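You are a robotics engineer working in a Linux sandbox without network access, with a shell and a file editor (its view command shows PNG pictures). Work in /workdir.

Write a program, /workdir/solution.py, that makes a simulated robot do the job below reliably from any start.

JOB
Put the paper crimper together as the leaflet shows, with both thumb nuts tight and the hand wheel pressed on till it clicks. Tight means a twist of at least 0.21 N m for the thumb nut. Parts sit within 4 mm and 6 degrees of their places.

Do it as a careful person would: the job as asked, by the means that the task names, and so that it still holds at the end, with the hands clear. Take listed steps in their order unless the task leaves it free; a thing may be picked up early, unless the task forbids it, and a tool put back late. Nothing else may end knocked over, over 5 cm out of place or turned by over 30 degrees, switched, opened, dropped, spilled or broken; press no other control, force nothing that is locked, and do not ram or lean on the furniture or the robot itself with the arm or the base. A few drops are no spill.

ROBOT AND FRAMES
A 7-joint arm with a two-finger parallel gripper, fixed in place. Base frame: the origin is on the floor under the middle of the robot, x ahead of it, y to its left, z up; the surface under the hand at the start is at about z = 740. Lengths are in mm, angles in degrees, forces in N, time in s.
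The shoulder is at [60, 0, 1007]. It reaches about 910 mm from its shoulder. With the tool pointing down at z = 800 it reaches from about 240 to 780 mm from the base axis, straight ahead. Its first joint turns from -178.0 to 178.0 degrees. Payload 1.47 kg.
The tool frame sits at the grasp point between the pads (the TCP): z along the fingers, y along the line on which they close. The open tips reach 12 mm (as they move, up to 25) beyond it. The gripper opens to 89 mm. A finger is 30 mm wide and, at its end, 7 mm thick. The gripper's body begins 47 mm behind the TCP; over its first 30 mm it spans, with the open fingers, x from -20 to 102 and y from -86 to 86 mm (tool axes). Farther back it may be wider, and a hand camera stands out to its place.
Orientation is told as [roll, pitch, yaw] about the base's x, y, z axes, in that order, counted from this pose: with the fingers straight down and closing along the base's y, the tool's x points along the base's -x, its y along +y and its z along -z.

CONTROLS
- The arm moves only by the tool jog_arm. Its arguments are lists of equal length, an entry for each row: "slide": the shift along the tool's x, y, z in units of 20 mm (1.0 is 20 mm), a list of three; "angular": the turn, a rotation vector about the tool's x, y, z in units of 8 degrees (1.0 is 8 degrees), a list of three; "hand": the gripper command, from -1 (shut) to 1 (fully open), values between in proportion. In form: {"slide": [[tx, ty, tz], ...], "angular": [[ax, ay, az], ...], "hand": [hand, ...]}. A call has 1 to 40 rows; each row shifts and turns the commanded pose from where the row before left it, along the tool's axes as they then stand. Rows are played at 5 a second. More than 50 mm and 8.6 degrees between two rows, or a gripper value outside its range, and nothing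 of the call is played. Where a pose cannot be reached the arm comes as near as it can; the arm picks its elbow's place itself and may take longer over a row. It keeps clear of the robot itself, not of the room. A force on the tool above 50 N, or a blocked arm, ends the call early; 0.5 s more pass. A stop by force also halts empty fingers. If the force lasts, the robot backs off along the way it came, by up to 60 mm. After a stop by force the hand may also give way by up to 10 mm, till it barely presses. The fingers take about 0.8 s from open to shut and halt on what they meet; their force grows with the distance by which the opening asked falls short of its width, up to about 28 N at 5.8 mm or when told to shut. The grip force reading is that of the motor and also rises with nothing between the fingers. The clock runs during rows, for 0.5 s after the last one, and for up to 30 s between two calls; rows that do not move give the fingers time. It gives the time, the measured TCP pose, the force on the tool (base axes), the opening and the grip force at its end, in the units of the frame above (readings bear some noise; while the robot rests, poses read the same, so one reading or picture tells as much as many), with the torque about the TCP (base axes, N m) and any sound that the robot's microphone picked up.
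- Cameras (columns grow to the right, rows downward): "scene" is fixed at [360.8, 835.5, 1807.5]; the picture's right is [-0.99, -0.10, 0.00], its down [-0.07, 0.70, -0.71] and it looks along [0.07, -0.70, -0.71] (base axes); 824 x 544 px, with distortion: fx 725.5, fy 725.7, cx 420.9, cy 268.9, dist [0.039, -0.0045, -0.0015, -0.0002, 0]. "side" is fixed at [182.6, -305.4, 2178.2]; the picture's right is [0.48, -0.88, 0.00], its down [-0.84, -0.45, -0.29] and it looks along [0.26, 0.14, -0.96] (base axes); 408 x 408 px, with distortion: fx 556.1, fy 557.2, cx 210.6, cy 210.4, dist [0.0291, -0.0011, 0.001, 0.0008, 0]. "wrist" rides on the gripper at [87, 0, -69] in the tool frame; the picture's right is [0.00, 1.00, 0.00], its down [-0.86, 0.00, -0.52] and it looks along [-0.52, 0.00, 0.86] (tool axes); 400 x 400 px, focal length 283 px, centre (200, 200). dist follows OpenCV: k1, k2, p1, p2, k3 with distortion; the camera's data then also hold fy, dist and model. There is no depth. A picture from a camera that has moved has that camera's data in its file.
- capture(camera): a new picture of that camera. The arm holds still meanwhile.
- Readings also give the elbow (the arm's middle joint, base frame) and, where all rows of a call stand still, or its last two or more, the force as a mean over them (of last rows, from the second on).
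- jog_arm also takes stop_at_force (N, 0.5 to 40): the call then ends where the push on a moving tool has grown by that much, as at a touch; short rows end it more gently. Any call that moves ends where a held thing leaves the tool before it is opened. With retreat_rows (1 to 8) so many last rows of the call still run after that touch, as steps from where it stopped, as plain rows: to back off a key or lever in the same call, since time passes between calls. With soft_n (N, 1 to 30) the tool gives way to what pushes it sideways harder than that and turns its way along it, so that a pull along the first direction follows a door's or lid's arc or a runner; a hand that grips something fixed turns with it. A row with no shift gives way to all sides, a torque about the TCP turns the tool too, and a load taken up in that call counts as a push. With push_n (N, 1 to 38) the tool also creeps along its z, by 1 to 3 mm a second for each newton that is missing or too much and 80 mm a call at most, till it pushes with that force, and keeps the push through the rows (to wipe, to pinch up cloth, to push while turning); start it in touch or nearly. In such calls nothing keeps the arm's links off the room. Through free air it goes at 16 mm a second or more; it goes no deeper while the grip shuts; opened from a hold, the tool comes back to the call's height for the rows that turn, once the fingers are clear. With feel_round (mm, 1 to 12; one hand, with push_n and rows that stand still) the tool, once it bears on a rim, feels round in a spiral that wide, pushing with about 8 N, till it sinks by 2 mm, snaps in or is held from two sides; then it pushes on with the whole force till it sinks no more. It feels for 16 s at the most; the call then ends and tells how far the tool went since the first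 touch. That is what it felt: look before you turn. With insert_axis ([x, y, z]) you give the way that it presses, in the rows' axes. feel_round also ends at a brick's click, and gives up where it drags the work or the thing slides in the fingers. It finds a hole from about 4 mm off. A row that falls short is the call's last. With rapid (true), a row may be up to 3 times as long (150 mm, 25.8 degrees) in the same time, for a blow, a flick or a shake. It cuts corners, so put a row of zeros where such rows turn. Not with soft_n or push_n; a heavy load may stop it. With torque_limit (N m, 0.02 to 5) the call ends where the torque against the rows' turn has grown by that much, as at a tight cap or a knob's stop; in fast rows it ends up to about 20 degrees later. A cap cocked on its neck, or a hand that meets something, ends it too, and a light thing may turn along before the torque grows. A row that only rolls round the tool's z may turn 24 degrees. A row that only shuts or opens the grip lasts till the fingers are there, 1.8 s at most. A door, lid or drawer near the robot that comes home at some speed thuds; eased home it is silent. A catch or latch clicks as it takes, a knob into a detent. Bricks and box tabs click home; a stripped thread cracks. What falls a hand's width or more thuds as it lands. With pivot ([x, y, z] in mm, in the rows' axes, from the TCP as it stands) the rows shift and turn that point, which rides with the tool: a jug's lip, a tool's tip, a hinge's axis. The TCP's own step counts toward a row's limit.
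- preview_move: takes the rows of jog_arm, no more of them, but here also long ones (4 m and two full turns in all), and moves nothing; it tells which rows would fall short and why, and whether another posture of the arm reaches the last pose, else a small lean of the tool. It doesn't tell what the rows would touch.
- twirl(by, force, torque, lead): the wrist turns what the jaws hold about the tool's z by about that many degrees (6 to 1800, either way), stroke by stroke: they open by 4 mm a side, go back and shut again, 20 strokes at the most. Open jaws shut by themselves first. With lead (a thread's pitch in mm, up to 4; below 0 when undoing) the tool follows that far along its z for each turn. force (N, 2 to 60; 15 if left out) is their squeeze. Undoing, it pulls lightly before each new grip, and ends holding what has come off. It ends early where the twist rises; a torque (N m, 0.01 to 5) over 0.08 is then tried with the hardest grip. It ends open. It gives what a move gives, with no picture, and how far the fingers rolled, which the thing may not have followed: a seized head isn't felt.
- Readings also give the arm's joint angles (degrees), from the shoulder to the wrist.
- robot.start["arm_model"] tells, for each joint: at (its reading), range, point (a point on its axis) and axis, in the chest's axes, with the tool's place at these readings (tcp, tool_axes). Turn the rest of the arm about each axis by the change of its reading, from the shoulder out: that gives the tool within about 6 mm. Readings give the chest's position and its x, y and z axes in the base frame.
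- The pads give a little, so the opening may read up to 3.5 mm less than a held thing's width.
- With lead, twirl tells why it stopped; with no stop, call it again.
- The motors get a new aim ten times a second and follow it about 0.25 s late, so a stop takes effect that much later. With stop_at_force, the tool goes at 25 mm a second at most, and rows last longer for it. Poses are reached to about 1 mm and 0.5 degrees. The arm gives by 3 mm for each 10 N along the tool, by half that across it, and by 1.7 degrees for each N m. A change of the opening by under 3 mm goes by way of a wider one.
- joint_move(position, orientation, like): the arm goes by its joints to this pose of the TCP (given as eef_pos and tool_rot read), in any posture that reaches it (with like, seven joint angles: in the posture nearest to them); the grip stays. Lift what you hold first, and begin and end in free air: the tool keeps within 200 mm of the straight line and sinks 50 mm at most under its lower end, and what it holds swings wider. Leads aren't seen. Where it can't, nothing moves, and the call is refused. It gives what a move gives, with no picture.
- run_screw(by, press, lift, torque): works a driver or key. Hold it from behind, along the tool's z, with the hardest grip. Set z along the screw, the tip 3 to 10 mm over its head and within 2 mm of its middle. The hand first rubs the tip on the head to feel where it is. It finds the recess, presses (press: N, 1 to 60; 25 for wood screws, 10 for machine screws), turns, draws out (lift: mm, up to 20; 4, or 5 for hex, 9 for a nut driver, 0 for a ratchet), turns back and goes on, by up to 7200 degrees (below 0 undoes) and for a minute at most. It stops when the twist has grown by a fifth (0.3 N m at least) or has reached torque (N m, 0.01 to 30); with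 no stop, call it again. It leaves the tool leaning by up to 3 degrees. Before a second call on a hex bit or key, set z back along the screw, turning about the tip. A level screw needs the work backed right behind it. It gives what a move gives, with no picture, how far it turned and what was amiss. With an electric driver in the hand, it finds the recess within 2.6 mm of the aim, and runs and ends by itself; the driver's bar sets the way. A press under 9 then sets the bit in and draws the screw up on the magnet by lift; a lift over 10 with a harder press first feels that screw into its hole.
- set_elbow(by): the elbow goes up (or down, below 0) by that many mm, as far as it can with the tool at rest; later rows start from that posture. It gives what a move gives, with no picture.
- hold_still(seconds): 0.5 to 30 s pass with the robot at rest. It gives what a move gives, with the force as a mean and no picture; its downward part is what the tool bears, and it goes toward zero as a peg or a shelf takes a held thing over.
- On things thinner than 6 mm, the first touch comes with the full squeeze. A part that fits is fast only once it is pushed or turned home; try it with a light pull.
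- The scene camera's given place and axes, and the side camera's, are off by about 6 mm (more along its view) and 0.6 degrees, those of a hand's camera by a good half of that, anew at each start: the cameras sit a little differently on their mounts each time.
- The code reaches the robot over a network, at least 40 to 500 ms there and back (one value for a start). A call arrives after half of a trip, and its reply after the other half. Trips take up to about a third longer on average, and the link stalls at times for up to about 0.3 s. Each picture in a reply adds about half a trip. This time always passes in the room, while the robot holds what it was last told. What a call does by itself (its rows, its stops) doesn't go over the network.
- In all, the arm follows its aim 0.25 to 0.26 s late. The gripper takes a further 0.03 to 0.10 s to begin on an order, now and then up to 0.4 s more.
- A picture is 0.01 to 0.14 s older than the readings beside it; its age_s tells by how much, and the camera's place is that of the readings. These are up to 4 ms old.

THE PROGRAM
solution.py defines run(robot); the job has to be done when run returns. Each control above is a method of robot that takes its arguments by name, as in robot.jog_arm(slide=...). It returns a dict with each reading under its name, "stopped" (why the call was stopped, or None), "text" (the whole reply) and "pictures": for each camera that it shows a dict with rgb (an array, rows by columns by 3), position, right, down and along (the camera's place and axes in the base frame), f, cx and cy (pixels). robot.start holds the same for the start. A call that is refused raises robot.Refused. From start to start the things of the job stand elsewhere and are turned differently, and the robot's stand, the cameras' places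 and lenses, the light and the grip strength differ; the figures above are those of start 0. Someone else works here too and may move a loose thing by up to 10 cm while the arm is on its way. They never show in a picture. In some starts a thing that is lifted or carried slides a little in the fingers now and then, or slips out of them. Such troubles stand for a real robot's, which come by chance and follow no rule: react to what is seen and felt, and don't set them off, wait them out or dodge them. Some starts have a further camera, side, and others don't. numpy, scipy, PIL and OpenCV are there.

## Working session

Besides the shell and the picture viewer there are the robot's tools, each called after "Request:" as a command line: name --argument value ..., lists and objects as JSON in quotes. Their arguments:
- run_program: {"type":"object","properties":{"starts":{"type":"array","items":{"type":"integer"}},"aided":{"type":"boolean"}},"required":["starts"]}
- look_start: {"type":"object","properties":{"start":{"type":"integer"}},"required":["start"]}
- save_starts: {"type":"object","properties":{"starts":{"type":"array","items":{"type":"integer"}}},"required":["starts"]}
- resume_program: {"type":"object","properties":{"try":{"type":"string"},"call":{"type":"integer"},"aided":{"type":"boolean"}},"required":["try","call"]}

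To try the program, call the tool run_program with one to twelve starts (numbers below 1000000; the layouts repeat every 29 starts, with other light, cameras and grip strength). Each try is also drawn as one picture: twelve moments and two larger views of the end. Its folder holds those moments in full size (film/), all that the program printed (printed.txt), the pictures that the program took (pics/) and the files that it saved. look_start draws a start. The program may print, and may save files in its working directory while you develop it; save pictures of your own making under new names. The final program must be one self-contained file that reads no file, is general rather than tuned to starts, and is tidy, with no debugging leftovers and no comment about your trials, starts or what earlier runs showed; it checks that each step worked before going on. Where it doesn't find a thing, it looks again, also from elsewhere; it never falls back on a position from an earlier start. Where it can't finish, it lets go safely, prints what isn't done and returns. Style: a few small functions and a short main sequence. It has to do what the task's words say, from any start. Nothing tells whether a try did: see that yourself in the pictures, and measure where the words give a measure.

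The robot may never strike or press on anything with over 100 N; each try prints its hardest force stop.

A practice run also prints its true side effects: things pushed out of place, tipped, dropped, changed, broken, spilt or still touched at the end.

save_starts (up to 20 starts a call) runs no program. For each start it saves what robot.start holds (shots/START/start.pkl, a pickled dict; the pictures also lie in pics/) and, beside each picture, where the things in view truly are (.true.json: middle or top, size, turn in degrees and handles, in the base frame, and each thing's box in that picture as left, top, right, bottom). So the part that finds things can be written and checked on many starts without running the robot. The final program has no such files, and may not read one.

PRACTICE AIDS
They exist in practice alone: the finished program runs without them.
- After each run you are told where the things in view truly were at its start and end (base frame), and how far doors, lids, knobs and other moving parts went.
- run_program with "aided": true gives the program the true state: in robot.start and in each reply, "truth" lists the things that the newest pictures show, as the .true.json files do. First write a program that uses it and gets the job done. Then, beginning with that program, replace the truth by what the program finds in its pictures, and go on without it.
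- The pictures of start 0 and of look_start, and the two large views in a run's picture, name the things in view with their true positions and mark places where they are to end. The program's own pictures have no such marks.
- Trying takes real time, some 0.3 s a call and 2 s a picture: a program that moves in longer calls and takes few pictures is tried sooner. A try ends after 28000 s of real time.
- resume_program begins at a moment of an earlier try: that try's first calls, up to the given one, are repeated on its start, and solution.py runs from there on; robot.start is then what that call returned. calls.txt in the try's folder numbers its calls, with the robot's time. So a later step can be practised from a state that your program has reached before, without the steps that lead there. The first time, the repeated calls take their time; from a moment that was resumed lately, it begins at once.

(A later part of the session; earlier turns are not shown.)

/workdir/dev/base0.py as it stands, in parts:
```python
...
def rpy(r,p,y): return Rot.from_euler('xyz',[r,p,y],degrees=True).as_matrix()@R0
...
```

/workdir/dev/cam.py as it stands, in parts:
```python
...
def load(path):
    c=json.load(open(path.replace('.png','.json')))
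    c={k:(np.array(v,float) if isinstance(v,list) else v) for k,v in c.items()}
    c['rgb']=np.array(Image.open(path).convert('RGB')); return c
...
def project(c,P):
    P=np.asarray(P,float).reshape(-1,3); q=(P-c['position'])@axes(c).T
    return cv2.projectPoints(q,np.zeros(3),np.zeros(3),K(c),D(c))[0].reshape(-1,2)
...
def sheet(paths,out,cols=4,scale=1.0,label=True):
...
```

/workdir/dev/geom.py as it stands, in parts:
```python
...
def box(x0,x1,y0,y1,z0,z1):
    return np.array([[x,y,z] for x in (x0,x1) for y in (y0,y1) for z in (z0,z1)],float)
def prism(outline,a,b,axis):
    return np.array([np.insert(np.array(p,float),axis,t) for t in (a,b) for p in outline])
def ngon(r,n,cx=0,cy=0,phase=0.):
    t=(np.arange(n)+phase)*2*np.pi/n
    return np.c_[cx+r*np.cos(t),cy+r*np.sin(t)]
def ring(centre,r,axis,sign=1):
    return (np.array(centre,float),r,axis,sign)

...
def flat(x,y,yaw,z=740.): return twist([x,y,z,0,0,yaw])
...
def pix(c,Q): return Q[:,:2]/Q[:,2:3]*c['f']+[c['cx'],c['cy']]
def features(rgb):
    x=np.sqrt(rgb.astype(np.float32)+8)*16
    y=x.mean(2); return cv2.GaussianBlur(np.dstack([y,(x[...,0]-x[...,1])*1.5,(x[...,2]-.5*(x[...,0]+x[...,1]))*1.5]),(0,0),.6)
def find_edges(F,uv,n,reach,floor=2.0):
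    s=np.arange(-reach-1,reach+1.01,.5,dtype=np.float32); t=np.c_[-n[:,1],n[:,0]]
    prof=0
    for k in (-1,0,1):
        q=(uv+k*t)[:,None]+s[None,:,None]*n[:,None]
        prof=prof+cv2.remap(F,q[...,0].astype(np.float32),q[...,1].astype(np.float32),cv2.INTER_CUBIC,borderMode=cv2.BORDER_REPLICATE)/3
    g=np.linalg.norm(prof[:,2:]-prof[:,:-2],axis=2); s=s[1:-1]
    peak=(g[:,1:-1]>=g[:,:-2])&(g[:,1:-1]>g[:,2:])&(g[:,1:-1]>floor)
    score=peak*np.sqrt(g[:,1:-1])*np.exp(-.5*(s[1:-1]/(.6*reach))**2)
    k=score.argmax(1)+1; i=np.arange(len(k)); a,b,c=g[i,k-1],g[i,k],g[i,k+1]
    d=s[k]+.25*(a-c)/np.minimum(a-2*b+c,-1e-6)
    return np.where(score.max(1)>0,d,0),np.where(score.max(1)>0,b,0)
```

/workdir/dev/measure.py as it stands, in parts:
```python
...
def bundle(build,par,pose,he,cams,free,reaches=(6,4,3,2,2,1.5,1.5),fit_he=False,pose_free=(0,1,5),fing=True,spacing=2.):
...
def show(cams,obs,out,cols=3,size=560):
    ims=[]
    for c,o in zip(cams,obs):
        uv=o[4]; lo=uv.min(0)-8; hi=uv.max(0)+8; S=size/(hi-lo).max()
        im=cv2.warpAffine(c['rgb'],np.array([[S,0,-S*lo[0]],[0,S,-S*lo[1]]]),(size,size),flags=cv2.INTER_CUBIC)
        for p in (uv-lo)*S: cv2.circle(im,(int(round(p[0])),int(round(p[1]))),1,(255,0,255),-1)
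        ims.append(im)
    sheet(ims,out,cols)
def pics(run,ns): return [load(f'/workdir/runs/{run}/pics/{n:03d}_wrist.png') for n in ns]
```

View /workdir/v/a.png

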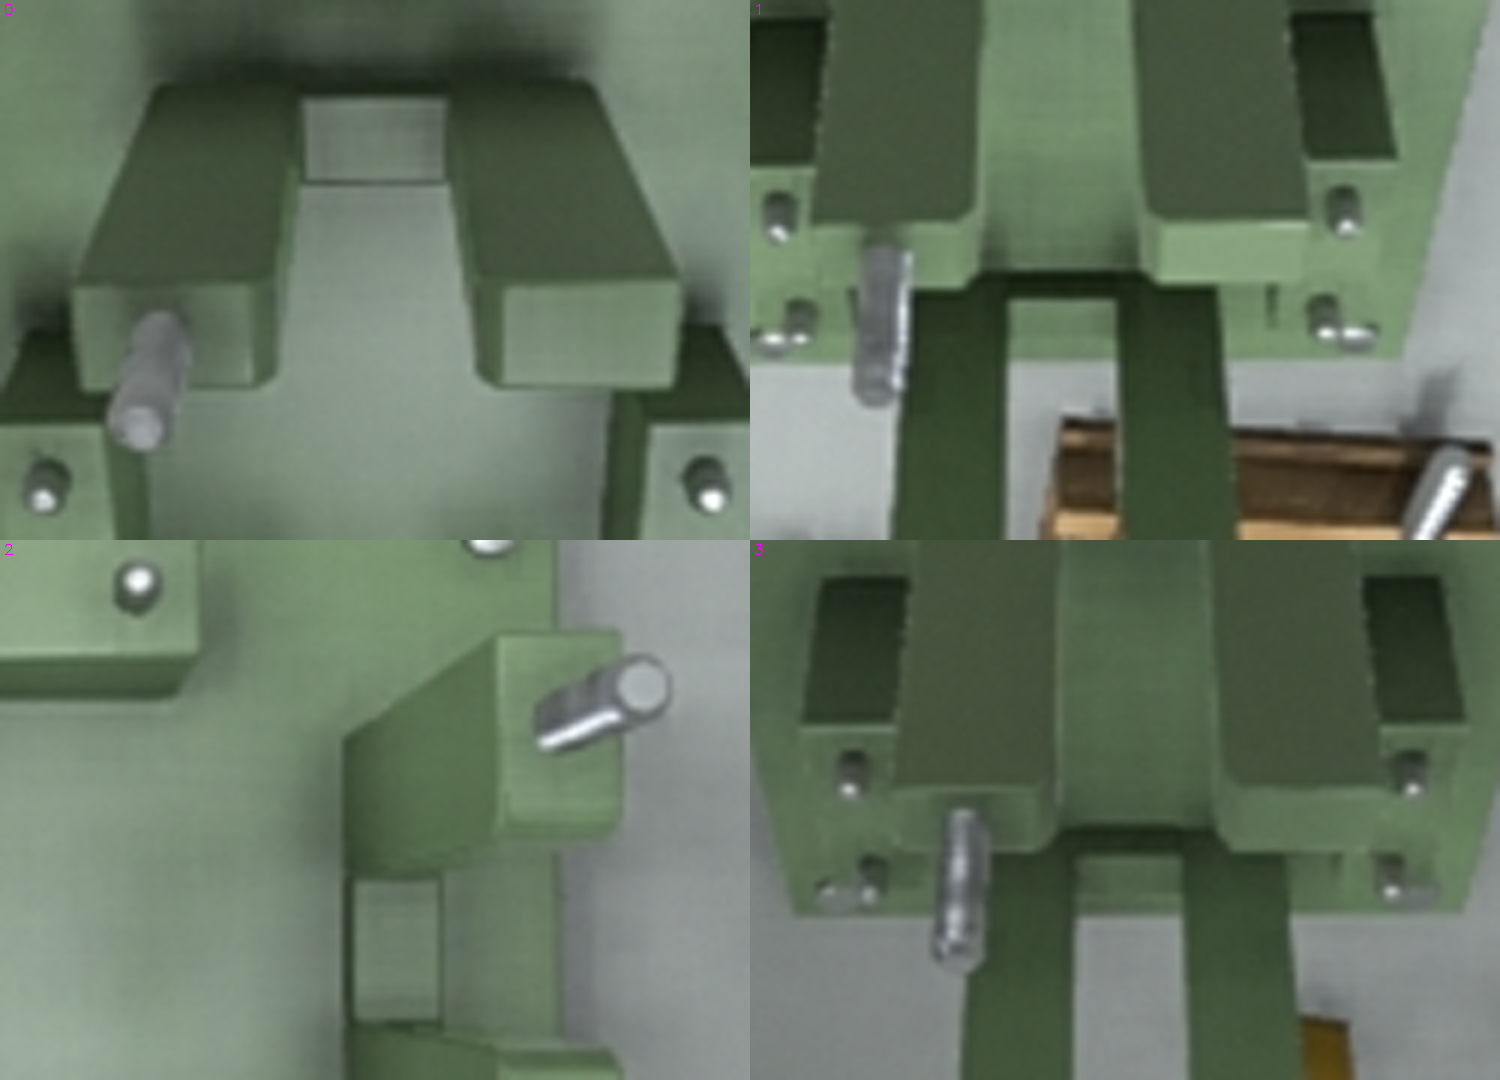

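```bash
cd /workdir/dev; python3 - <<'E'
import re
s=open('geom.py').read()
a=s.index('def features'); b=s.index('def find_edges')
s=s[:a]+'''def features(rgb):
    x=rgb.astype(np.float32)*1.3
    return cv2.GaussianBlur(np.dstack([x.mean(2),x[...,0]-x[...,1],x[...,2]-.5*(x[...,0]+x[...,1])]),(0,0),.5)
'''+s[b:]
open('geom.py','w').write(s)
E
cat > m2.py <<'E'
from measure import *
he=np.array([0.5,-0.32,-6.93,-0.3,-0.44,0.63])
def block(p):
    S=[]
    for s in (1,-1):
        o=[(s*p['n'],0),(s*p['c'],0),(s*p['c'],p['h']),(s*(p['n']+p['cx']),p['h']),(s*p['n'],p['h']-p['cz'])]
        S.append(prism(o,-p['t'],p['t'],1))
        for t in (1,-1): S.append(box(s*p['c'],s*p['w'],t*p['g'],t*p['t'],0,p['h']))
    S.append(box(-p['n'],p['n'],-p['t'],p['t'],0,p['b']))
    return S,[]
def guide(p):
    S=[box(-p['w'],p['w'],-p['i'],p['i'],0,p['t'])]+[box(-p['w'],p['w'],s*p['i'],s*p['l'],0,p['h']) for s in (1,-1)]
    return S,[ring((p['hx'],s*p['hy'],p['t']),p['r'],2) for s in (1,-1)]
def bridge(p):
    S=[box(-p['w'],p['w'],-p['l'],p['l'],p['b'],p['h'])]+[box(-p['tx'],p['tx'],s*p['t0'],s*p['t1'],0,p['b']) for s in (1,-1)]
    return S,[ring((-s*p['hx'],s*p['hy'],p['h']),p['r'],2) for s in (1,-1)]
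def nut(p): return [prism(ngon(p['R'],12),0,p['h'],2)],[ring((0,0,p['h']),p['r'],2)]
def wheel(p): return [prism(ngon(p['R']/np.cos(np.pi/8),8,0,p['z'],.5),-p['l'],p['l'],1)],[ring((0,p['l'],p['z']),p['r'],1)]
def roller(p): return [prism(ngon(p['R'],24,0,p['z']),-p['l'],p['l'],1),prism(ngon(p['r'],16,0,p['z']),-p['a'],p['b'],1)],[]
C=[];O=[]
def go(f,par,pose,ns,free,sel,run='005_start0',**k):
    cams=pics(run,ns)
    par,pose,_,obs=bundle(f,par,pose,he,cams,[],(5,4,3),**k)
    par,pose,_,obs=bundle(f,par,pose,he,cams,free or list(par),(3,3,2,2,1.5,1.5),**k)
    C.extend(cams[i] for i in sel);O.extend(obs[i] for i in sel)
go(block,dict(n=4.5,c=9.5,h=28,cx=2,cz=3,t=9,w=14,g=6.5,b=18),flat(458,101,76+90),[128,132,137,142],None,[0,1,2,3],spacing=1.)
go(guide,dict(w=22,i=25,t=8,l=28,h=16,hx=0,hy=13,r=3.4),flat(420,-8,85),[147,151,156],None,[0,2])
go(bridge,dict(w=29,l=60,b=12,h=20,tx=9,t0=45,t1=55,hx=21,hy=50,r=3.6),flat(417,-362,88),[161,165,170],None,[0,1])
go(nut,dict(R=14,h=15,r=3),flat(684,-300,-6),[175,179,184],None,[0],spacing=1.)
go(wheel,dict(R=18,z=18,l=13,r=5),flat(699,-356,-9),[175,179,184,103,99],None,[0,3],spacing=1.)
go(roller,dict(R=13.5,z=21,l=39,r=4,a=82,b=62),flat(545.2,115,-7),[113,118,123],['R','z','l','r','a','b'],[1])
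go(roller,dict(R=13.5,z=21,l=39,r=4,a=62,b=62),flat(609,108,-7),[113,118,123],['R','z','l','r','a','b'],[1])
show(C,O,'../v/a.png',4,450)
E
python3 m2.py | awk 'NR%6>3 || NR%6==0'
```

```text
n 1459 med 0.2281738118356893 pose [458.79 101.07 740.  ] [  0.     0.   165.32] he [ 0.5  -0.32 -6.93 -0.3  -0.44  0.63]
{'n': 4.42, 'c': 9.4, 'h': 27.13, 'cx': 2.11, 'cz': 3.27, 't': 9.11, 'w': 13.91, 'g': 6.84, 'b': 17.67}
per view [0.36 0.18 0.23 0.2 ]
n 748 med 0.2195579862232599 pose [420.6   -8.36 740.  ] [ 0.    0.   84.77] he [ 0.5  -0.32 -6.93 -0.3  -0.44  0.63]
{'w': 22.11, 'i': 24.31, 't': 7.43, 'l': 27.73, 'h': 15.07, 'hx': -0.06, 'hy': 13.0, 'r': 3.38}
per view [0.17 0.25 0.21]
n 788 med 0.1827741983379159 pose [ 417.99 -362.47  740.  ] [ 0.    0.   87.39] he [ 0.5  -0.32 -6.93 -0.3  -0.44  0.63]
{'w': 29.19, 'l': 60.08, 'b': 10.96, 'h': 19.07, 'tx': 8.76, 't0': 45.0, 't1': 55.25, 'hx': 21.14, 'hy': 50.19, 'r': 3.32}
per view [0.22 0.11 0.22]
n 544 med 0.33955443362557863 pose [ 684.93 -299.95  740.  ] [ 0.    0.   -2.47] he [ 0.5  -0.32 -6.93 -0.3  -0.44  0.63]
{'R': 13.97, 'h': 14.12, 'r': 3.49}
per view [0.39 0.31 0.31]
n 1433 med 0.43691563217525087 pose [ 699.97 -356.42  740.  ] [ 0.    0.   -9.19] he [ 0.5  -0.32 -6.93 -0.3  -0.44  0.63]
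{'R': 17.65, 'z': 17.6, 'l': 12.52, 'r': 5.83}
per view [0.6  0.38 0.38 0.38 0.52]
n 598 med 0.3307963421716068 pose [546.03 115.48 740.  ] [ 0.    0.   -6.85] he [ 0.5  -0.32 -6.93 -0.3  -0.44  0.63]
{'R': 14.28, 'z': 20.24, 'l': 38.89, 'r': 3.97, 'a': 82.2, 'b': 61.4}
per view [0.36 0.22 0.4 ]
n 571 med 0.3589654785551215 pose [609.07 108.03 740.  ] [ 0.    0.   -6.92] he [ 0.5  -0.32 -6.93 -0.3  -0.44  0.63]
{'R': 13.55, 'z': 19.96, 'l': 39.25, 'r': 4.56, 'a': 61.13, 'b': 61.43}
per view [0.35 0.22 0.54]
```

View /workdir/v/a.png

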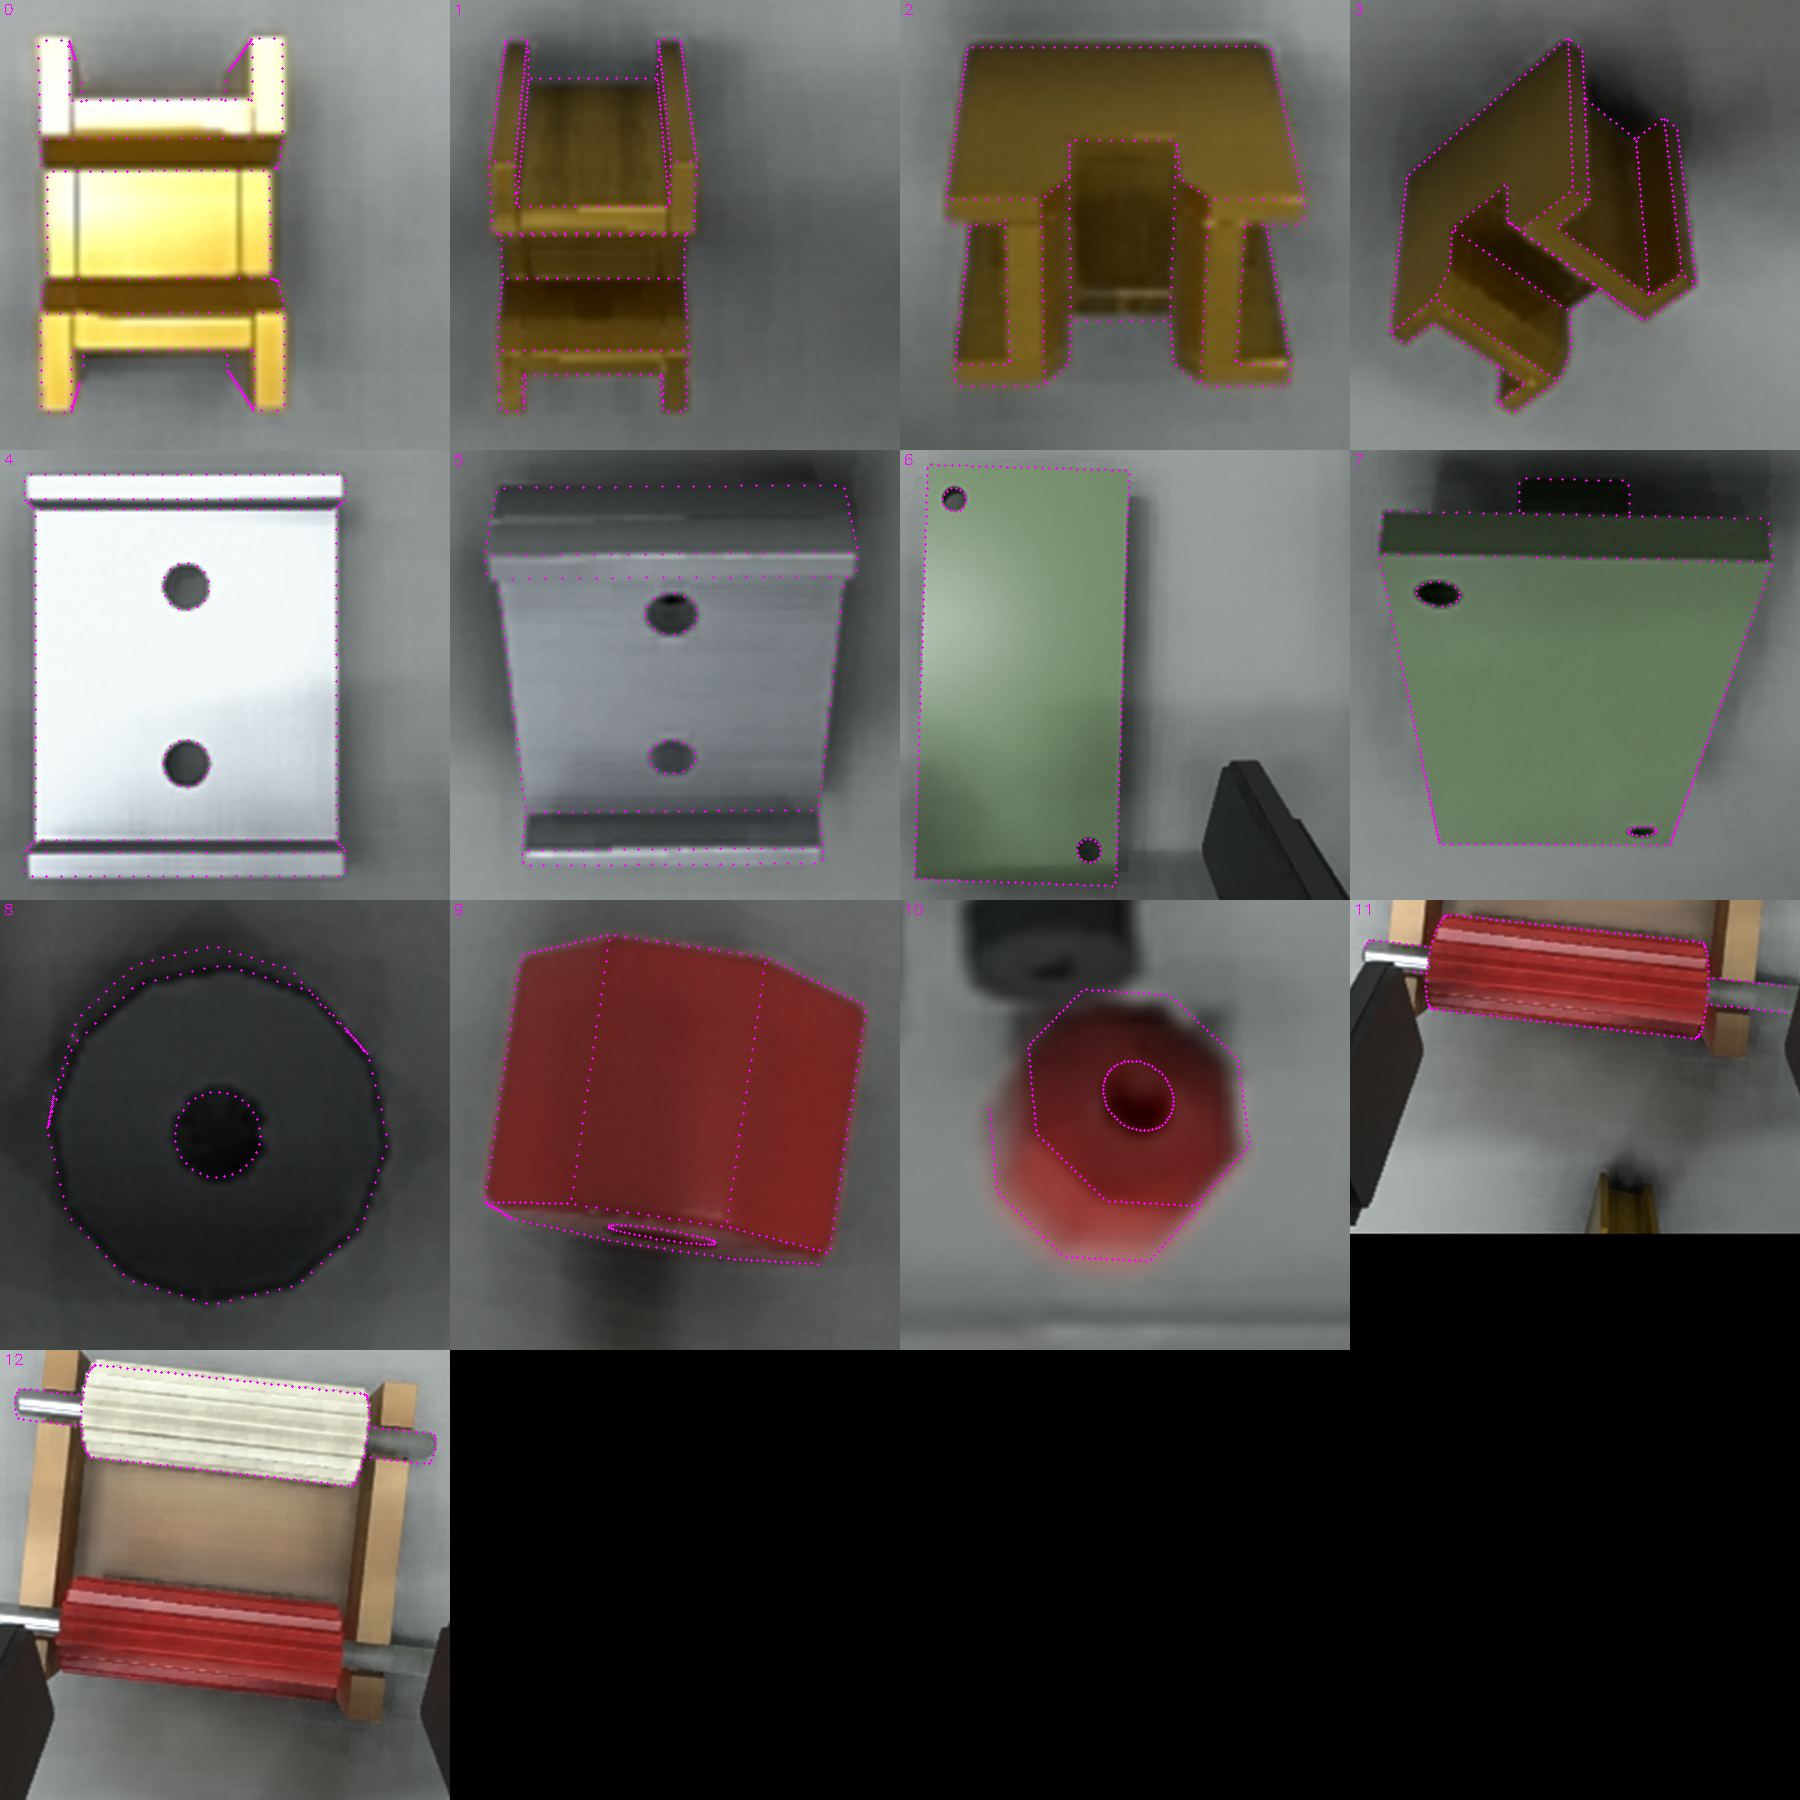

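```bash
cd /workdir
cat dev/base0.py > solution.py; cat >> solution.py <<'E'
def run(robot):
    rng=np.random.default_rng(0)
    R=rpy(0,0,180); c=np.array([600,-50,950.]); like=[-6,15,0,100,0,70,0]
    r=robot.joint_move(position=c.tolist(),orientation=[0,0,180],like=like)
    def err(r,p):
        q,Q=pose(r); return np.r_[q-p,np.degrees(Rot.from_matrix(Q@R.T).as_rotvec())]
    def rep(tag,E):
        E=np.array(E); print(tag,'mean',E.mean(0),'sd',E.std(0))
    for tag,amp in (('jm30',30),('jm3',3)):
        E=[];E2=[];t=r['time']
        for i in range(10):
            p=c+rng.uniform(-amp,amp,3); r=robot.joint_move(position=p.tolist(),orientation=[0,0,180],like=r['joint angles']); E.append(err(r,p))
            r=robot.hold_still(seconds=0.5); E2.append(err(r,p))
        rep(tag,E);rep(tag+' held',E2); print(np.array(E2)[:,:3].T,r['time']-t)
    cmd=p
    def jog(p,n,still,**k):
        nonlocal cmd
        d=(R.T@(p-cmd)/20/n).tolist(); cmd=p
        return robot.jog_arm(slide=[d]*n+[[0,0,0]]*still,angular=[[0,0,0]]*(n+still),hand=[1]*(n+still),**k)
    for tag,amp,n,still,k in (('jog25',25,2,0,{}),('jog25still',25,2,3,{}),('jog25slow',25,10,0,{}),('jog3',3,1,2,{}),('jog10stop',10,2,0,dict(stop_at_force=8))):
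        E=[];E2=[];t=r['time']
        for i in range(10):
            p=c+rng.uniform(-amp,amp,3); r=jog(p,n,still,**k); E.append(err(r,p))
            r=robot.hold_still(seconds=0.5); E2.append(err(r,p))
        rep(tag,E);rep(tag+' held',E2); print(np.array(E2)[:,:3].T,r['time']-t)
    for step in (2,5):
        E=[]
        for i in range(10):
            p=cmd-[0,0,step]; r=jog(p,1,1); E.append(err(r,p))
        print('down',step); print(np.array(E).T)
E
```

```text
(no output)
```

Request:
run_program --starts '[0,1]'

```text
start 0: the program ran to its end; ended at 218 s after 161 calls; force stops 0; side effects: none; picture: runs/006_start0/film.png
truly, at the start (base frame, mm): bearing block middle [684.0, 116.0, 754.0], turned 135.0 degrees; bearing block middle [655.0, -195.0, 754.0], turned 73.0 degrees; bearing block middle [768.0, 174.0, 754.0], turned 125.0 degrees; bearing block middle [458.0, 101.0, 754.0], turned 76.0 degrees; drive roller middle [544.0, 105.0, 761.0], turned 173.0 degrees; top roller middle [609.0, 108.0, 761.0], turned 173.0 degrees; paper guide middle [354.0, -126.0, 748.0], turned -98.0 degrees; paper guide middle [420.0, -8.0, 748.0], turned -5.0 degrees; bridge plate middle [417.0, -362.0, 750.0], turned -2.0 degrees; thumb nut middle [684.0, -300.0, 747.0], turned -6.0 degrees; thumb nut middle [730.0, -190.0, 747.0], turned 57.0 degrees; hand wheel middle [699.0, -356.0, 758.0], turned 81.0 degrees; black straw middle [473.0, 313.0, 745.0], turned -91.0 degrees; roller rest middle [576.0, 112.0, 751.0], turned -97.0 degrees; black straw middle [520.0, 321.0, 745.0], turned -88.0 degrees; blue straw middle [567.0, 315.0, 745.0], turned -91.0 degrees
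truly, at the end (base frame, mm): bearing block middle [684.0, 116.0, 754.0], turned 135.0 degrees; bearing block middle [655.0, -195.0, 754.0], turned 73.0 degrees; bearing block middle [768.0, 174.0, 754.0], turned 125.0 degrees; bearing block middle [458.0, 101.0, 754.0], turned 76.0 degrees; drive roller middle [544.0, 105.0, 761.0], turned 173.0 degrees; top roller middle [609.0, 108.0, 761.0], turned 173.0 degrees; paper guide middle [354.0, -126.0, 748.0], turned -98.0 degrees; paper guide middle [420.0, -8.0, 748.0], turned -5.0 degrees; bridge plate middle [417.0, -362.0, 750.0], turned -2.0 degrees; thumb nut middle [684.0, -300.0, 747.0], turned -6.0 degrees; thumb nut middle [730.0, -190.0, 747.0], turned 57.0 degrees; hand wheel middle [699.0, -356.0, 758.0], turned 81.0 degrees; roller rest middle [576.0, 112.0, 751.0], turned -97.0 degrees; leaflet middle [875.0, -100.0, 873.0], turned -91.0 degrees; teal straw middle [614.0, 311.0, 745.0], turned -90.0 degrees; blue straw middle [567.0, 315.0, 745.0], turned -91.0 degrees
.27  1.28  0.92  0.53 -0.22 -0.36 -0.15 -0.77 -0.23 -0.4 ]
 [ 0.47 -0.13 -0.61  0.14 -1.73 -1.01 -0.1   0.03 -0.82 -0.25]
 [-0.04 -2.2  -0.96 -1.76 -0.29 -0.55 -0.59 -0.29 -0.26  0.45]] 25.000000000000007
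jog25still mean [-0.43  0.11 -0.37  0.1  -0.03 -0.2 ] sd [0.86 0.57 0.36 0.   0.05 0.  ]
jog25still held mean [-0.43  0.08 -0.37  0.1  -0.   -0.2 ] sd [0.86 0.58 0.34 0.   0.   0.  ]
[[-0.07 -1.88 -1.14 -1.12 -0.79  0.55  0.67  0.48 -1.2   0.2 ]
 [ 0.2   1.34 -0.03  0.6  -0.28 -0.14  0.6  -0.46 -0.74 -0.27]
 [-0.24 -0.16  0.   -0.92 -0.21 -0.35 -0.02 -1.1  -0.36 -0.33]] 29.5
jog25slow mean [-0.81 -0.9  -0.34  0.1  -0.05 -0.19] sd [0.49 0.51 0.5  0.   0.05 0.03]
jog25slow held mean [-0.91 -0.9  -0.4   0.1  -0.   -0.2 ] sd [0.47 0.53 0.43 0.   0.   0.  ]
[[-0.82 -0.71 -1.41 -0.92 -1.49 -0.84 -1.55 -1.    0.07 -0.44]
 [-1.01 -1.14 -1.19 -2.11 -1.22 -0.71 -0.17 -0.31 -0.6  -0.57]
 [-0.   -0.08 -1.13 -1.   -0.62 -0.03 -0.23 -0.07 -0.85  0.01]] 39.5
jog3 mean [-0.08 -0.53 -0.58  0.1  -0.01 -0.2 ] sd [0.34 0.42 0.64 0.   0.03 0.  ]
jog3 held mean [-0.07 -0.55 -0.59  0.1  -0.   -0.2 ] sd [0.35 0.42 0.64 0.   0.   0.  ]
[[ 0.24 -0.62 -0.06  0.04  0.37  0.45 -0.09 -0.57 -0.38 -0.05]
 [-0.69 -0.04  0.14 -0.78 -1.16 -1.02 -0.36 -0.1  -0.87 -0.65]
 [ 0.23 -0.42 -0.39 -1.58 -0.85 -0.28  0.43 -0.6  -1.61 -0.89]] 25.69999999999999
jog10stop mean [-0.62 -0.79 -0.6   0.1  -0.05 -0.2 ] sd [0.74 0.29 0.47 0.   0.05 0.  ]
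jog10stop held mean [-0.55 -0.74 -0.58  0.1  -0.   -0.2 ] sd [0.63 0.21 0.38 0.   0.   0.  ]
[[-0.81 -1.8  -0.51 -0.77 -0.47  0.87 -0.27 -0.25 -0.65 -0.85]
 [-0.64 -0.49 -1.11 -0.98 -0.98 -0.43 -0.7  -0.75 -0.64 -0.7 ]
 [-1.22 -0.54 -0.33  0.08 -0.44 -0.55 -0.79 -1.2  -0.55 -0.28]] 24.700000000000017
down 2
[[-0.85 -0.95 -0.75 -0.65 -0.55 -0.65 -0.65 -0.55 -0.05  0.05]
 [-0.6  -0.9  -0.5  -0.6  -0.8  -0.7  -0.8  -0.8  -0.7  -0.9 ]
 [-0.18 -0.48 -0.08 -0.38 -0.48 -0.28 -0.48 -0.58 -0.78  0.12]
 [ 0.1   0.1   0.1   0.1   0.1   0.1   0.1   0.1   0.1   0.1 ]
 [-0.   -0.   -0.   -0.   -0.   -0.   -0.   -0.   -0.   -0.  ]
 [-0.2  -0.2  -0.2  -0.2  -0.2  -0.2  -0.2  -0.2  -0.2  -0.2 ]]
down 5
[[-0.45  0.15 -0.55 -0.75 -0.25 -0.25 -0.05 -0.35 -0.35 -0.55]
 [-0.6  -0.9  -0.8  -1.    0.1  -0.1   0.   -0.3  -0.2  -0.5 ]
 [-0.98 -0.68 -0.28 -0.58 -0.48 -0.68 -0.78 -0.28  0.12  0.12]
 [ 0.1   0.1   0.1   0.1   0.1   0.1   0.1   0.1   0.1   0.1 ]
 [-0.   -0.   -0.   -0.   -0.   -0.   -0.   -0.1  -0.   -0.1 ]
 [-0.2  -0.2  -0.2  -0.2  -0.2  -0.2  -0.2  -0.2  -0.2  -0.2 ]]

start 1: the program ran to its end; ended at 214 s after 161 calls; force stops 0; side effects: none; picture: runs/006_start1/film.png
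truly, at the start (base frame, mm): bearing block middle [420.0, -201.0, 754.0], turned -27.0 degrees; bearing block middle [689.0, 95.0, 754.0], turned -153.0 degrees; bearing block middle [373.0, 28.0, 754.0], turned -107.0 degrees; bearing block middle [737.0, -11.0, 754.0], turned 163.0 degrees; drive roller middle [491.0, 100.0, 761.0], turned -178.0 degrees; top roller middle [554.0, 112.0, 761.0], turned -178.0 degrees; paper guide middle [324.0, -222.0, 748.0], turned -94.0 degrees; paper guide middle [461.0, -23.0, 748.0], turned 32.0 degrees; bridge plate middle [598.0, -229.0, 750.0], turned 131.0 degrees; thumb nut middle [697.0, -198.0, 747.0], turned -98.0 degrees; thumb nut middle [717.0, -357.0, 747.0], turned -156.0 degrees; hand wheel middle [799.0, -330.0, 758.0], turned 66.0 degrees; roller rest middle [522.0, 111.0, 751.0], turned -88.0 degrees; black straw middle [473.0, 313.0, 745.0], turned -91.0 degrees; black straw middle [520.0, 321.0, 745.0], turned -88.0 degrees; blue straw middle [567.0, 315.0, 745.0], turned -91.0 degrees
truly, at the end (base frame, mm): bearing block middle [420.0, -201.0, 754.0], turned -27.0 degrees; bearing block middle [689.0, 95.0, 754.0], turned -153.0 degrees; bearing block middle [373.0, 28.0, 754.0], turned -107.0 degrees; bearing block middle [737.0, -11.0, 754.0], turned 163.0 degrees; drive roller middle [491.0, 100.0, 761.0], turned -178.0 degrees; top roller middle [554.0, 112.0, 761.0], turned -178.0 degrees; paper guide middle [324.0, -222.0, 748.0], turned -94.0 degrees; paper guide middle [461.0, -23.0, 748.0], turned 32.0 degrees; bridge plate middle [598.0, -229.0, 750.0], turned 131.0 degrees; thumb nut middle [697.0, -198.0, 747.0], turned -98.0 degrees; thumb nut middle [717.0, -357.0, 747.0], turned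 -156.0 degrees; hand wheel middle [799.0, -330.0, 758.0], turned 66.0 degrees; roller rest middle [522.0, 111.0, 751.0], turned -88.0 degrees; leaflet middle [877.0, -30.0, 873.0], turned -90.0 degrees; teal straw middle [614.0, 311.0, 745.0], turned -90.0 degrees; blue straw middle [567.0, 315.0, 745.0], turned -91.0 degrees
 -1.17 -1.62 -0.06 -0.95 -1.67 -1.43 -1.5 ]
 [-0.03  0.07 -0.21  0.54  0.07 -1.11 -0.7   0.83 -0.82 -0.85]
 [-0.64 -1.2  -0.56 -0.46 -0.59  0.15  0.11 -0.39 -0.26 -0.25]] 23.800000000000004
jog25still mean [-0.57 -0.69 -0.52  0.1   0.02 -0.  ] sd [0.93 1.48 0.87 0.   0.04 0.  ]
jog25still held mean [-0.57 -0.68 -0.51  0.1   0.    0.  ] sd [0.93 1.47 0.82 0.   0.   0.  ]
[[-0.27 -1.98 -0.14 -0.52 -0.49  0.35 -0.13  0.48 -2.6  -0.4 ]
 [ 0.9   1.34 -1.23 -2.6  -1.48 -0.24 -2.8  -0.76  1.56 -1.47]
 [-0.34 -0.06 -0.7  -0.52 -0.71 -1.65  0.08 -1.5  -1.06  1.37]] 29.599999999999994
jog25slow mean [-0.66 -0.62 -0.27  0.1   0.03  0.02] sd [0.42 0.83 0.57 0.   0.05 0.04]
jog25slow held mean [-0.71 -0.62 -0.26  0.1   0.    0.  ] sd [0.45 0.9  0.55 0.   0.   0.  ]
[[-0.92  0.09  0.09 -0.92 -0.89 -0.44 -0.85 -1.3  -1.03 -0.94]
 [-0.31 -1.34 -2.19 -1.61 -0.22 -0.61  1.13 -0.41 -0.9   0.23]
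 [ 0.1  -1.08  0.97 -0.1  -0.62 -0.33 -0.23 -0.47  0.05 -0.89]] 39.500000000000014
jog3 mean [-0.86 -0.36 -0.47  0.1   0.    0.  ] sd [0.42 0.65 1.09 0.   0.   0.  ]
jog3 held mean [-0.86 -0.35 -0.45  0.1   0.    0.  ] sd [0.41 0.65 1.09 0.   0.   0.  ]
[[-1.46 -0.72 -1.06 -0.56 -0.93 -1.05 -0.79 -1.47 -0.08 -0.45]
 [ 0.51  0.86 -0.16 -0.18 -0.26 -1.22 -0.96 -0.7  -0.27 -1.15]
 [-1.97 -2.22 -1.59 -0.58 -0.75  0.52  0.73  0.6  -0.01  0.71]] 25.5
jog10stop mean [-0.4  -0.79 -0.3   0.1   0.03  0.01] sd [0.3  0.45 0.41 0.   0.05 0.03]
jog10stop held mean [-0.37 -0.69 -0.42  0.1   0.    0.  ] sd [0.32 0.4  0.36 0.   0.   0.  ]
[[-0.41 -0.6  -0.51 -0.57 -1.07 -0.13  0.03  0.05 -0.15 -0.35]
 [-0.74 -0.09 -1.01 -0.88 -1.08 -0.93 -0.5  -1.15 -0.64  0.1 ]
 [-0.12 -0.54 -1.03 -0.72 -0.24 -0.65 -0.19 -0.6  -0.45  0.32]] 24.899999999999977
down 2
[[-0.15 -0.35 -0.55 -0.05  0.15  0.65  0.55  1.05  1.25 -0.25]
 [-1.    0.4   0.1  -0.8  -0.7   0.5   0.3  -0.9  -0.8  -0.1 ]
 [-0.18 -0.68 -0.68 -0.78 -0.58 -0.58 -0.48 -0.58 -1.88 -0.98]
 [ 0.1   0.1   0.1   0.1   0.1   0.1   0.1   0.1   0.1   0.1 ]
 [ 0.1   0.1   0.    0.    0.    0.    0.1   0.1   0.    0.  ]
 [-0.   -0.    0.    0.    0.    0.   -0.   -0.    0.    0.  ]]
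down 5
[[-0.05  0.45  0.25  0.25  0.65 -0.35 -1.55  0.35 -0.35 -0.85]
 [-0.2  -1.3  -1.2  -0.2  -1.4  -1.6  -0.9  -0.7   0.3  -0.1 ]
 [-1.28 -1.08 -0.08 -1.28 -1.18 -0.58 -1.08 -0.78 -0.28 -0.38]
 [ 0.1   0.1   0.1   0.1   0.1   0.1   0.1   0.1   0.1   0.1 ]
 [ 0.1   0.    0.    0.1   0.    0.1   0.    0.1   0.1   0.  ]
 [-0.    0.    0.   -0.    0.   -0.    0.   -0.   -0.    0.  ]]
```

```bash
cd /workdir; cat runs/*_start1/printed.txt
```

```text
jm30 mean [ 0.07 -0.2  -0.03  0.1   0.02  0.01] sd [0.15 0.27 0.45 0.08 0.1  0.03]
jm30 held mean [-0.05 -0.08 -0.07  0.07 -0.01 -0.  ] sd [0.26 0.32 0.3  0.09 0.03 0.  ]
[[ 0.08 -0.39 -0.3  -0.1   0.16  0.06 -0.18  0.34  0.28 -0.45]
 [-0.19  0.3   0.13 -0.25 -0.32 -0.39  0.54 -0.44  0.18 -0.33]
 [ 0.54 -0.17 -0.22  0.24  0.22 -0.29 -0.1  -0.53 -0.03 -0.33]] 23.1
jm3 mean [-0.07  0.02  0.03  0.1   0.03 -0.  ] sd [0.25 0.23 0.3  0.   0.05 0.  ]
jm3 held mean [-0.03  0.02  0.09  0.1   0.    0.  ] sd [0.22 0.19 0.22 0.   0.   0.  ]
[[ 0.17 -0.23 -0.22 -0.05 -0.27 -0.34  0.1   0.16  0.38  0.02]
 [ 0.17  0.15  0.06 -0.13  0.27  0.24 -0.4  -0.16 -0.    0.02]
 [-0.11 -0.06 -0.3   0.37 -0.05 -0.04  0.18  0.25  0.3   0.39]] 21.799999999999997
jog25 mean [-0.74 -0.29 -0.36  0.1   0.04  0.02] sd [0.99 0.74 0.48 0.04 0.05 0.04]
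jog25 held mean [-0.74 -0.22 -0.41  0.1   0.    0.  ] sd [0.97 0.61 0.37 0.   0.   0.  ]
[[ 0.97  0.98 -0.98 -1.17 -1.62 -0.06 -0.95 -1.67 -1.43 -1.5 ]
 [-0.03  0.07 -0.21  0.54  0.07 -1.11 -0.7   0.83 -0.82 -0.85]
 [-0.64 -1.2  -0.56 -0.46 -0.59  0.15  0.11 -0.39 -0.26 -0.25]] 23.800000000000004
jog25still mean [-0.57 -0.69 -0.52  0.1   0.02 -0.  ] sd [0.93 1.48 0.87 0.   0.04 0.  ]
jog25still held mean [-0.57 -0.68 -0.51  0.1   0.    0.  ] sd [0.93 1.47 0.82 0.   0.   0.  ]
[[-0.27 -1.98 -0.14 -0.52 -0.49  0.35 -0.13  0.48 -2.6  -0.4 ]
 [ 0.9   1.34 -1.23 -2.6  -1.48 -0.24 -2.8  -0.76  1.56 -1.47]
 [-0.34 -0.06 -0.7  -0.52 -0.71 -1.65  0.08 -1.5  -1.06  1.37]] 29.599999999999994
jog25slow mean [-0.66 -0.62 -0.27  0.1   0.03  0.02] sd [0.42 0.83 0.57 0.   0.05 0.04]
jog25slow held mean [-0.71 -0.62 -0.26  0.1   0.    0.  ] sd [0.45 0.9  0.55 0.   0.   0.  ]
[[-0.92  0.09  0.09 -0.92 -0.89 -0.44 -0.85 -1.3  -1.03 -0.94]
 [-0.31 -1.34 -2.19 -1.61 -0.22 -0.61  1.13 -0.41 -0.9   0.23]
 [ 0.1  -1.08  0.97 -0.1  -0.62 -0.33 -0.23 -0.47  0.05 -0.89]] 39.500000000000014
jog3 mean [-0.86 -0.36 -0.47  0.1   0.    0.  ] sd [0.42 0.65 1.09 0.   0.   0.  ]
jog3 held mean [-0.86 -0.35 -0.45  0.1   0.    0.  ] sd [0.41 0.65 1.09 0.   0.   0.  ]
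[[-1.46 -0.72 -1.06 -0.56 -0.93 -1.05 -0.79 -1.47 -0.08 -0.45]
 [ 0.51  0.86 -0.16 -0.18 -0.26 -1.22 -0.96 -0.7  -0.27 -1.15]
 [-1.97 -2.22 -1.59 -0.58 -0.75  0.52  0.73  0.6  -0.01  0.71]] 25.5
jog10stop mean [-0.4  -0.79 -0.3   0.1   0.03  0.01] sd [0.3  0.45 0.41 0.   0.05 0.03]
jog10stop held mean [-0.37 -0.69 -0.42  0.1   0.    0.  ] sd [0.32 0.4  0.36 0.   0.   0.  ]
[[-0.41 -0.6  -0.51 -0.57 -1.07 -0.13  0.03  0.05 -0.15 -0.35]
 [-0.74 -0.09 -1.01 -0.88 -1.08 -0.93 -0.5  -1.15 -0.64  0.1 ]
 [-0.12 -0.54 -1.03 -0.72 -0.24 -0.65 -0.19 -0.6  -0.45  0.32]] 24.899999999999977
down 2
[[-0.15 -0.35 -0.55 -0.05  0.15  0.65  0.55  1.05  1.25 -0.25]
 [-1.    0.4   0.1  -0.8  -0.7   0.5   0.3  -0.9  -0.8  -0.1 ]
 [-0.18 -0.68 -0.68 -0.78 -0.58 -0.58 -0.48 -0.58 -1.88 -0.98]
 [ 0.1   0.1   0.1   0.1   0.1   0.1   0.1   0.1   0.1   0.1 ]
 [ 0.1   0.1   0.    0.    0.    0.    0.1   0.1   0.    0.  ]
 [-0.   -0.    0.    0.    0.    0.   -0.   -0.    0.    0.  ]]
down 5
[[-0.05  0.45  0.25  0.25  0.65 -0.35 -1.55  0.35 -0.35 -0.85]
 [-0.2  -1.3  -1.2  -0.2  -1.4  -1.6  -0.9  -0.7   0.3  -0.1 ]
 [-1.28 -1.08 -0.08 -1.28 -1.18 -0.58 -1.08 -0.78 -0.28 -0.38]
 [ 0.1   0.1   0.1   0.1   0.1   0.1   0.1   0.1   0.1   0.1 ]
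 [ 0.1   0.    0.    0.1   0.    0.1   0.    0.1   0.1   0.  ]
 [-0.    0.    0.   -0.    0.   -0.    0.   -0.   -0.    0.  ]]
```

```bash
cd /workdir
python3 - <<'E'
import sys; sys.path.insert(0,'dev')
from cam import *
ims=[]
S=5.
for i in range(29):
    ys,xs=np.meshgrid(np.arange(600,-850,-S),np.arange(1200,0,-S)); P=np.c_[xs.ravel(),ys.ravel(),np.full(xs.size,740.)]
    out=np.zeros(xs.shape+(3,),np.uint8)
    cs=[load(f'shots/{i}/pics/000_{n}.png') for n in ('scene','side')]
    cs.sort(key=lambda c:-c['along'][2])
    for c in cs:
        uv=project(c,P).reshape(xs.shape+(2,)).astype(np.float32); h,w=c['rgb'].shape[:2]
        ok=(uv[...,0]>0)&(uv[...,0]<w-1)&(uv[...,1]>0)&(uv[...,1]<h-1)
        out[ok]=cv2.remap(cv2.GaussianBlur(c['rgb'],(0,0),.7),uv[...,0],uv[...,1],cv2.INTER_LINEAR)[ok]
    cv2.circle(out,(120,int((1200-60)/S)),int(500/S),(255,0,0),1);cv2.circle(out,(120,int((1200-60)/S)),int(725/S),(0,0,255),1)
    ims.append(out)
sheet(ims,'v/a.png',6)
E
```

```text
(no output)
```

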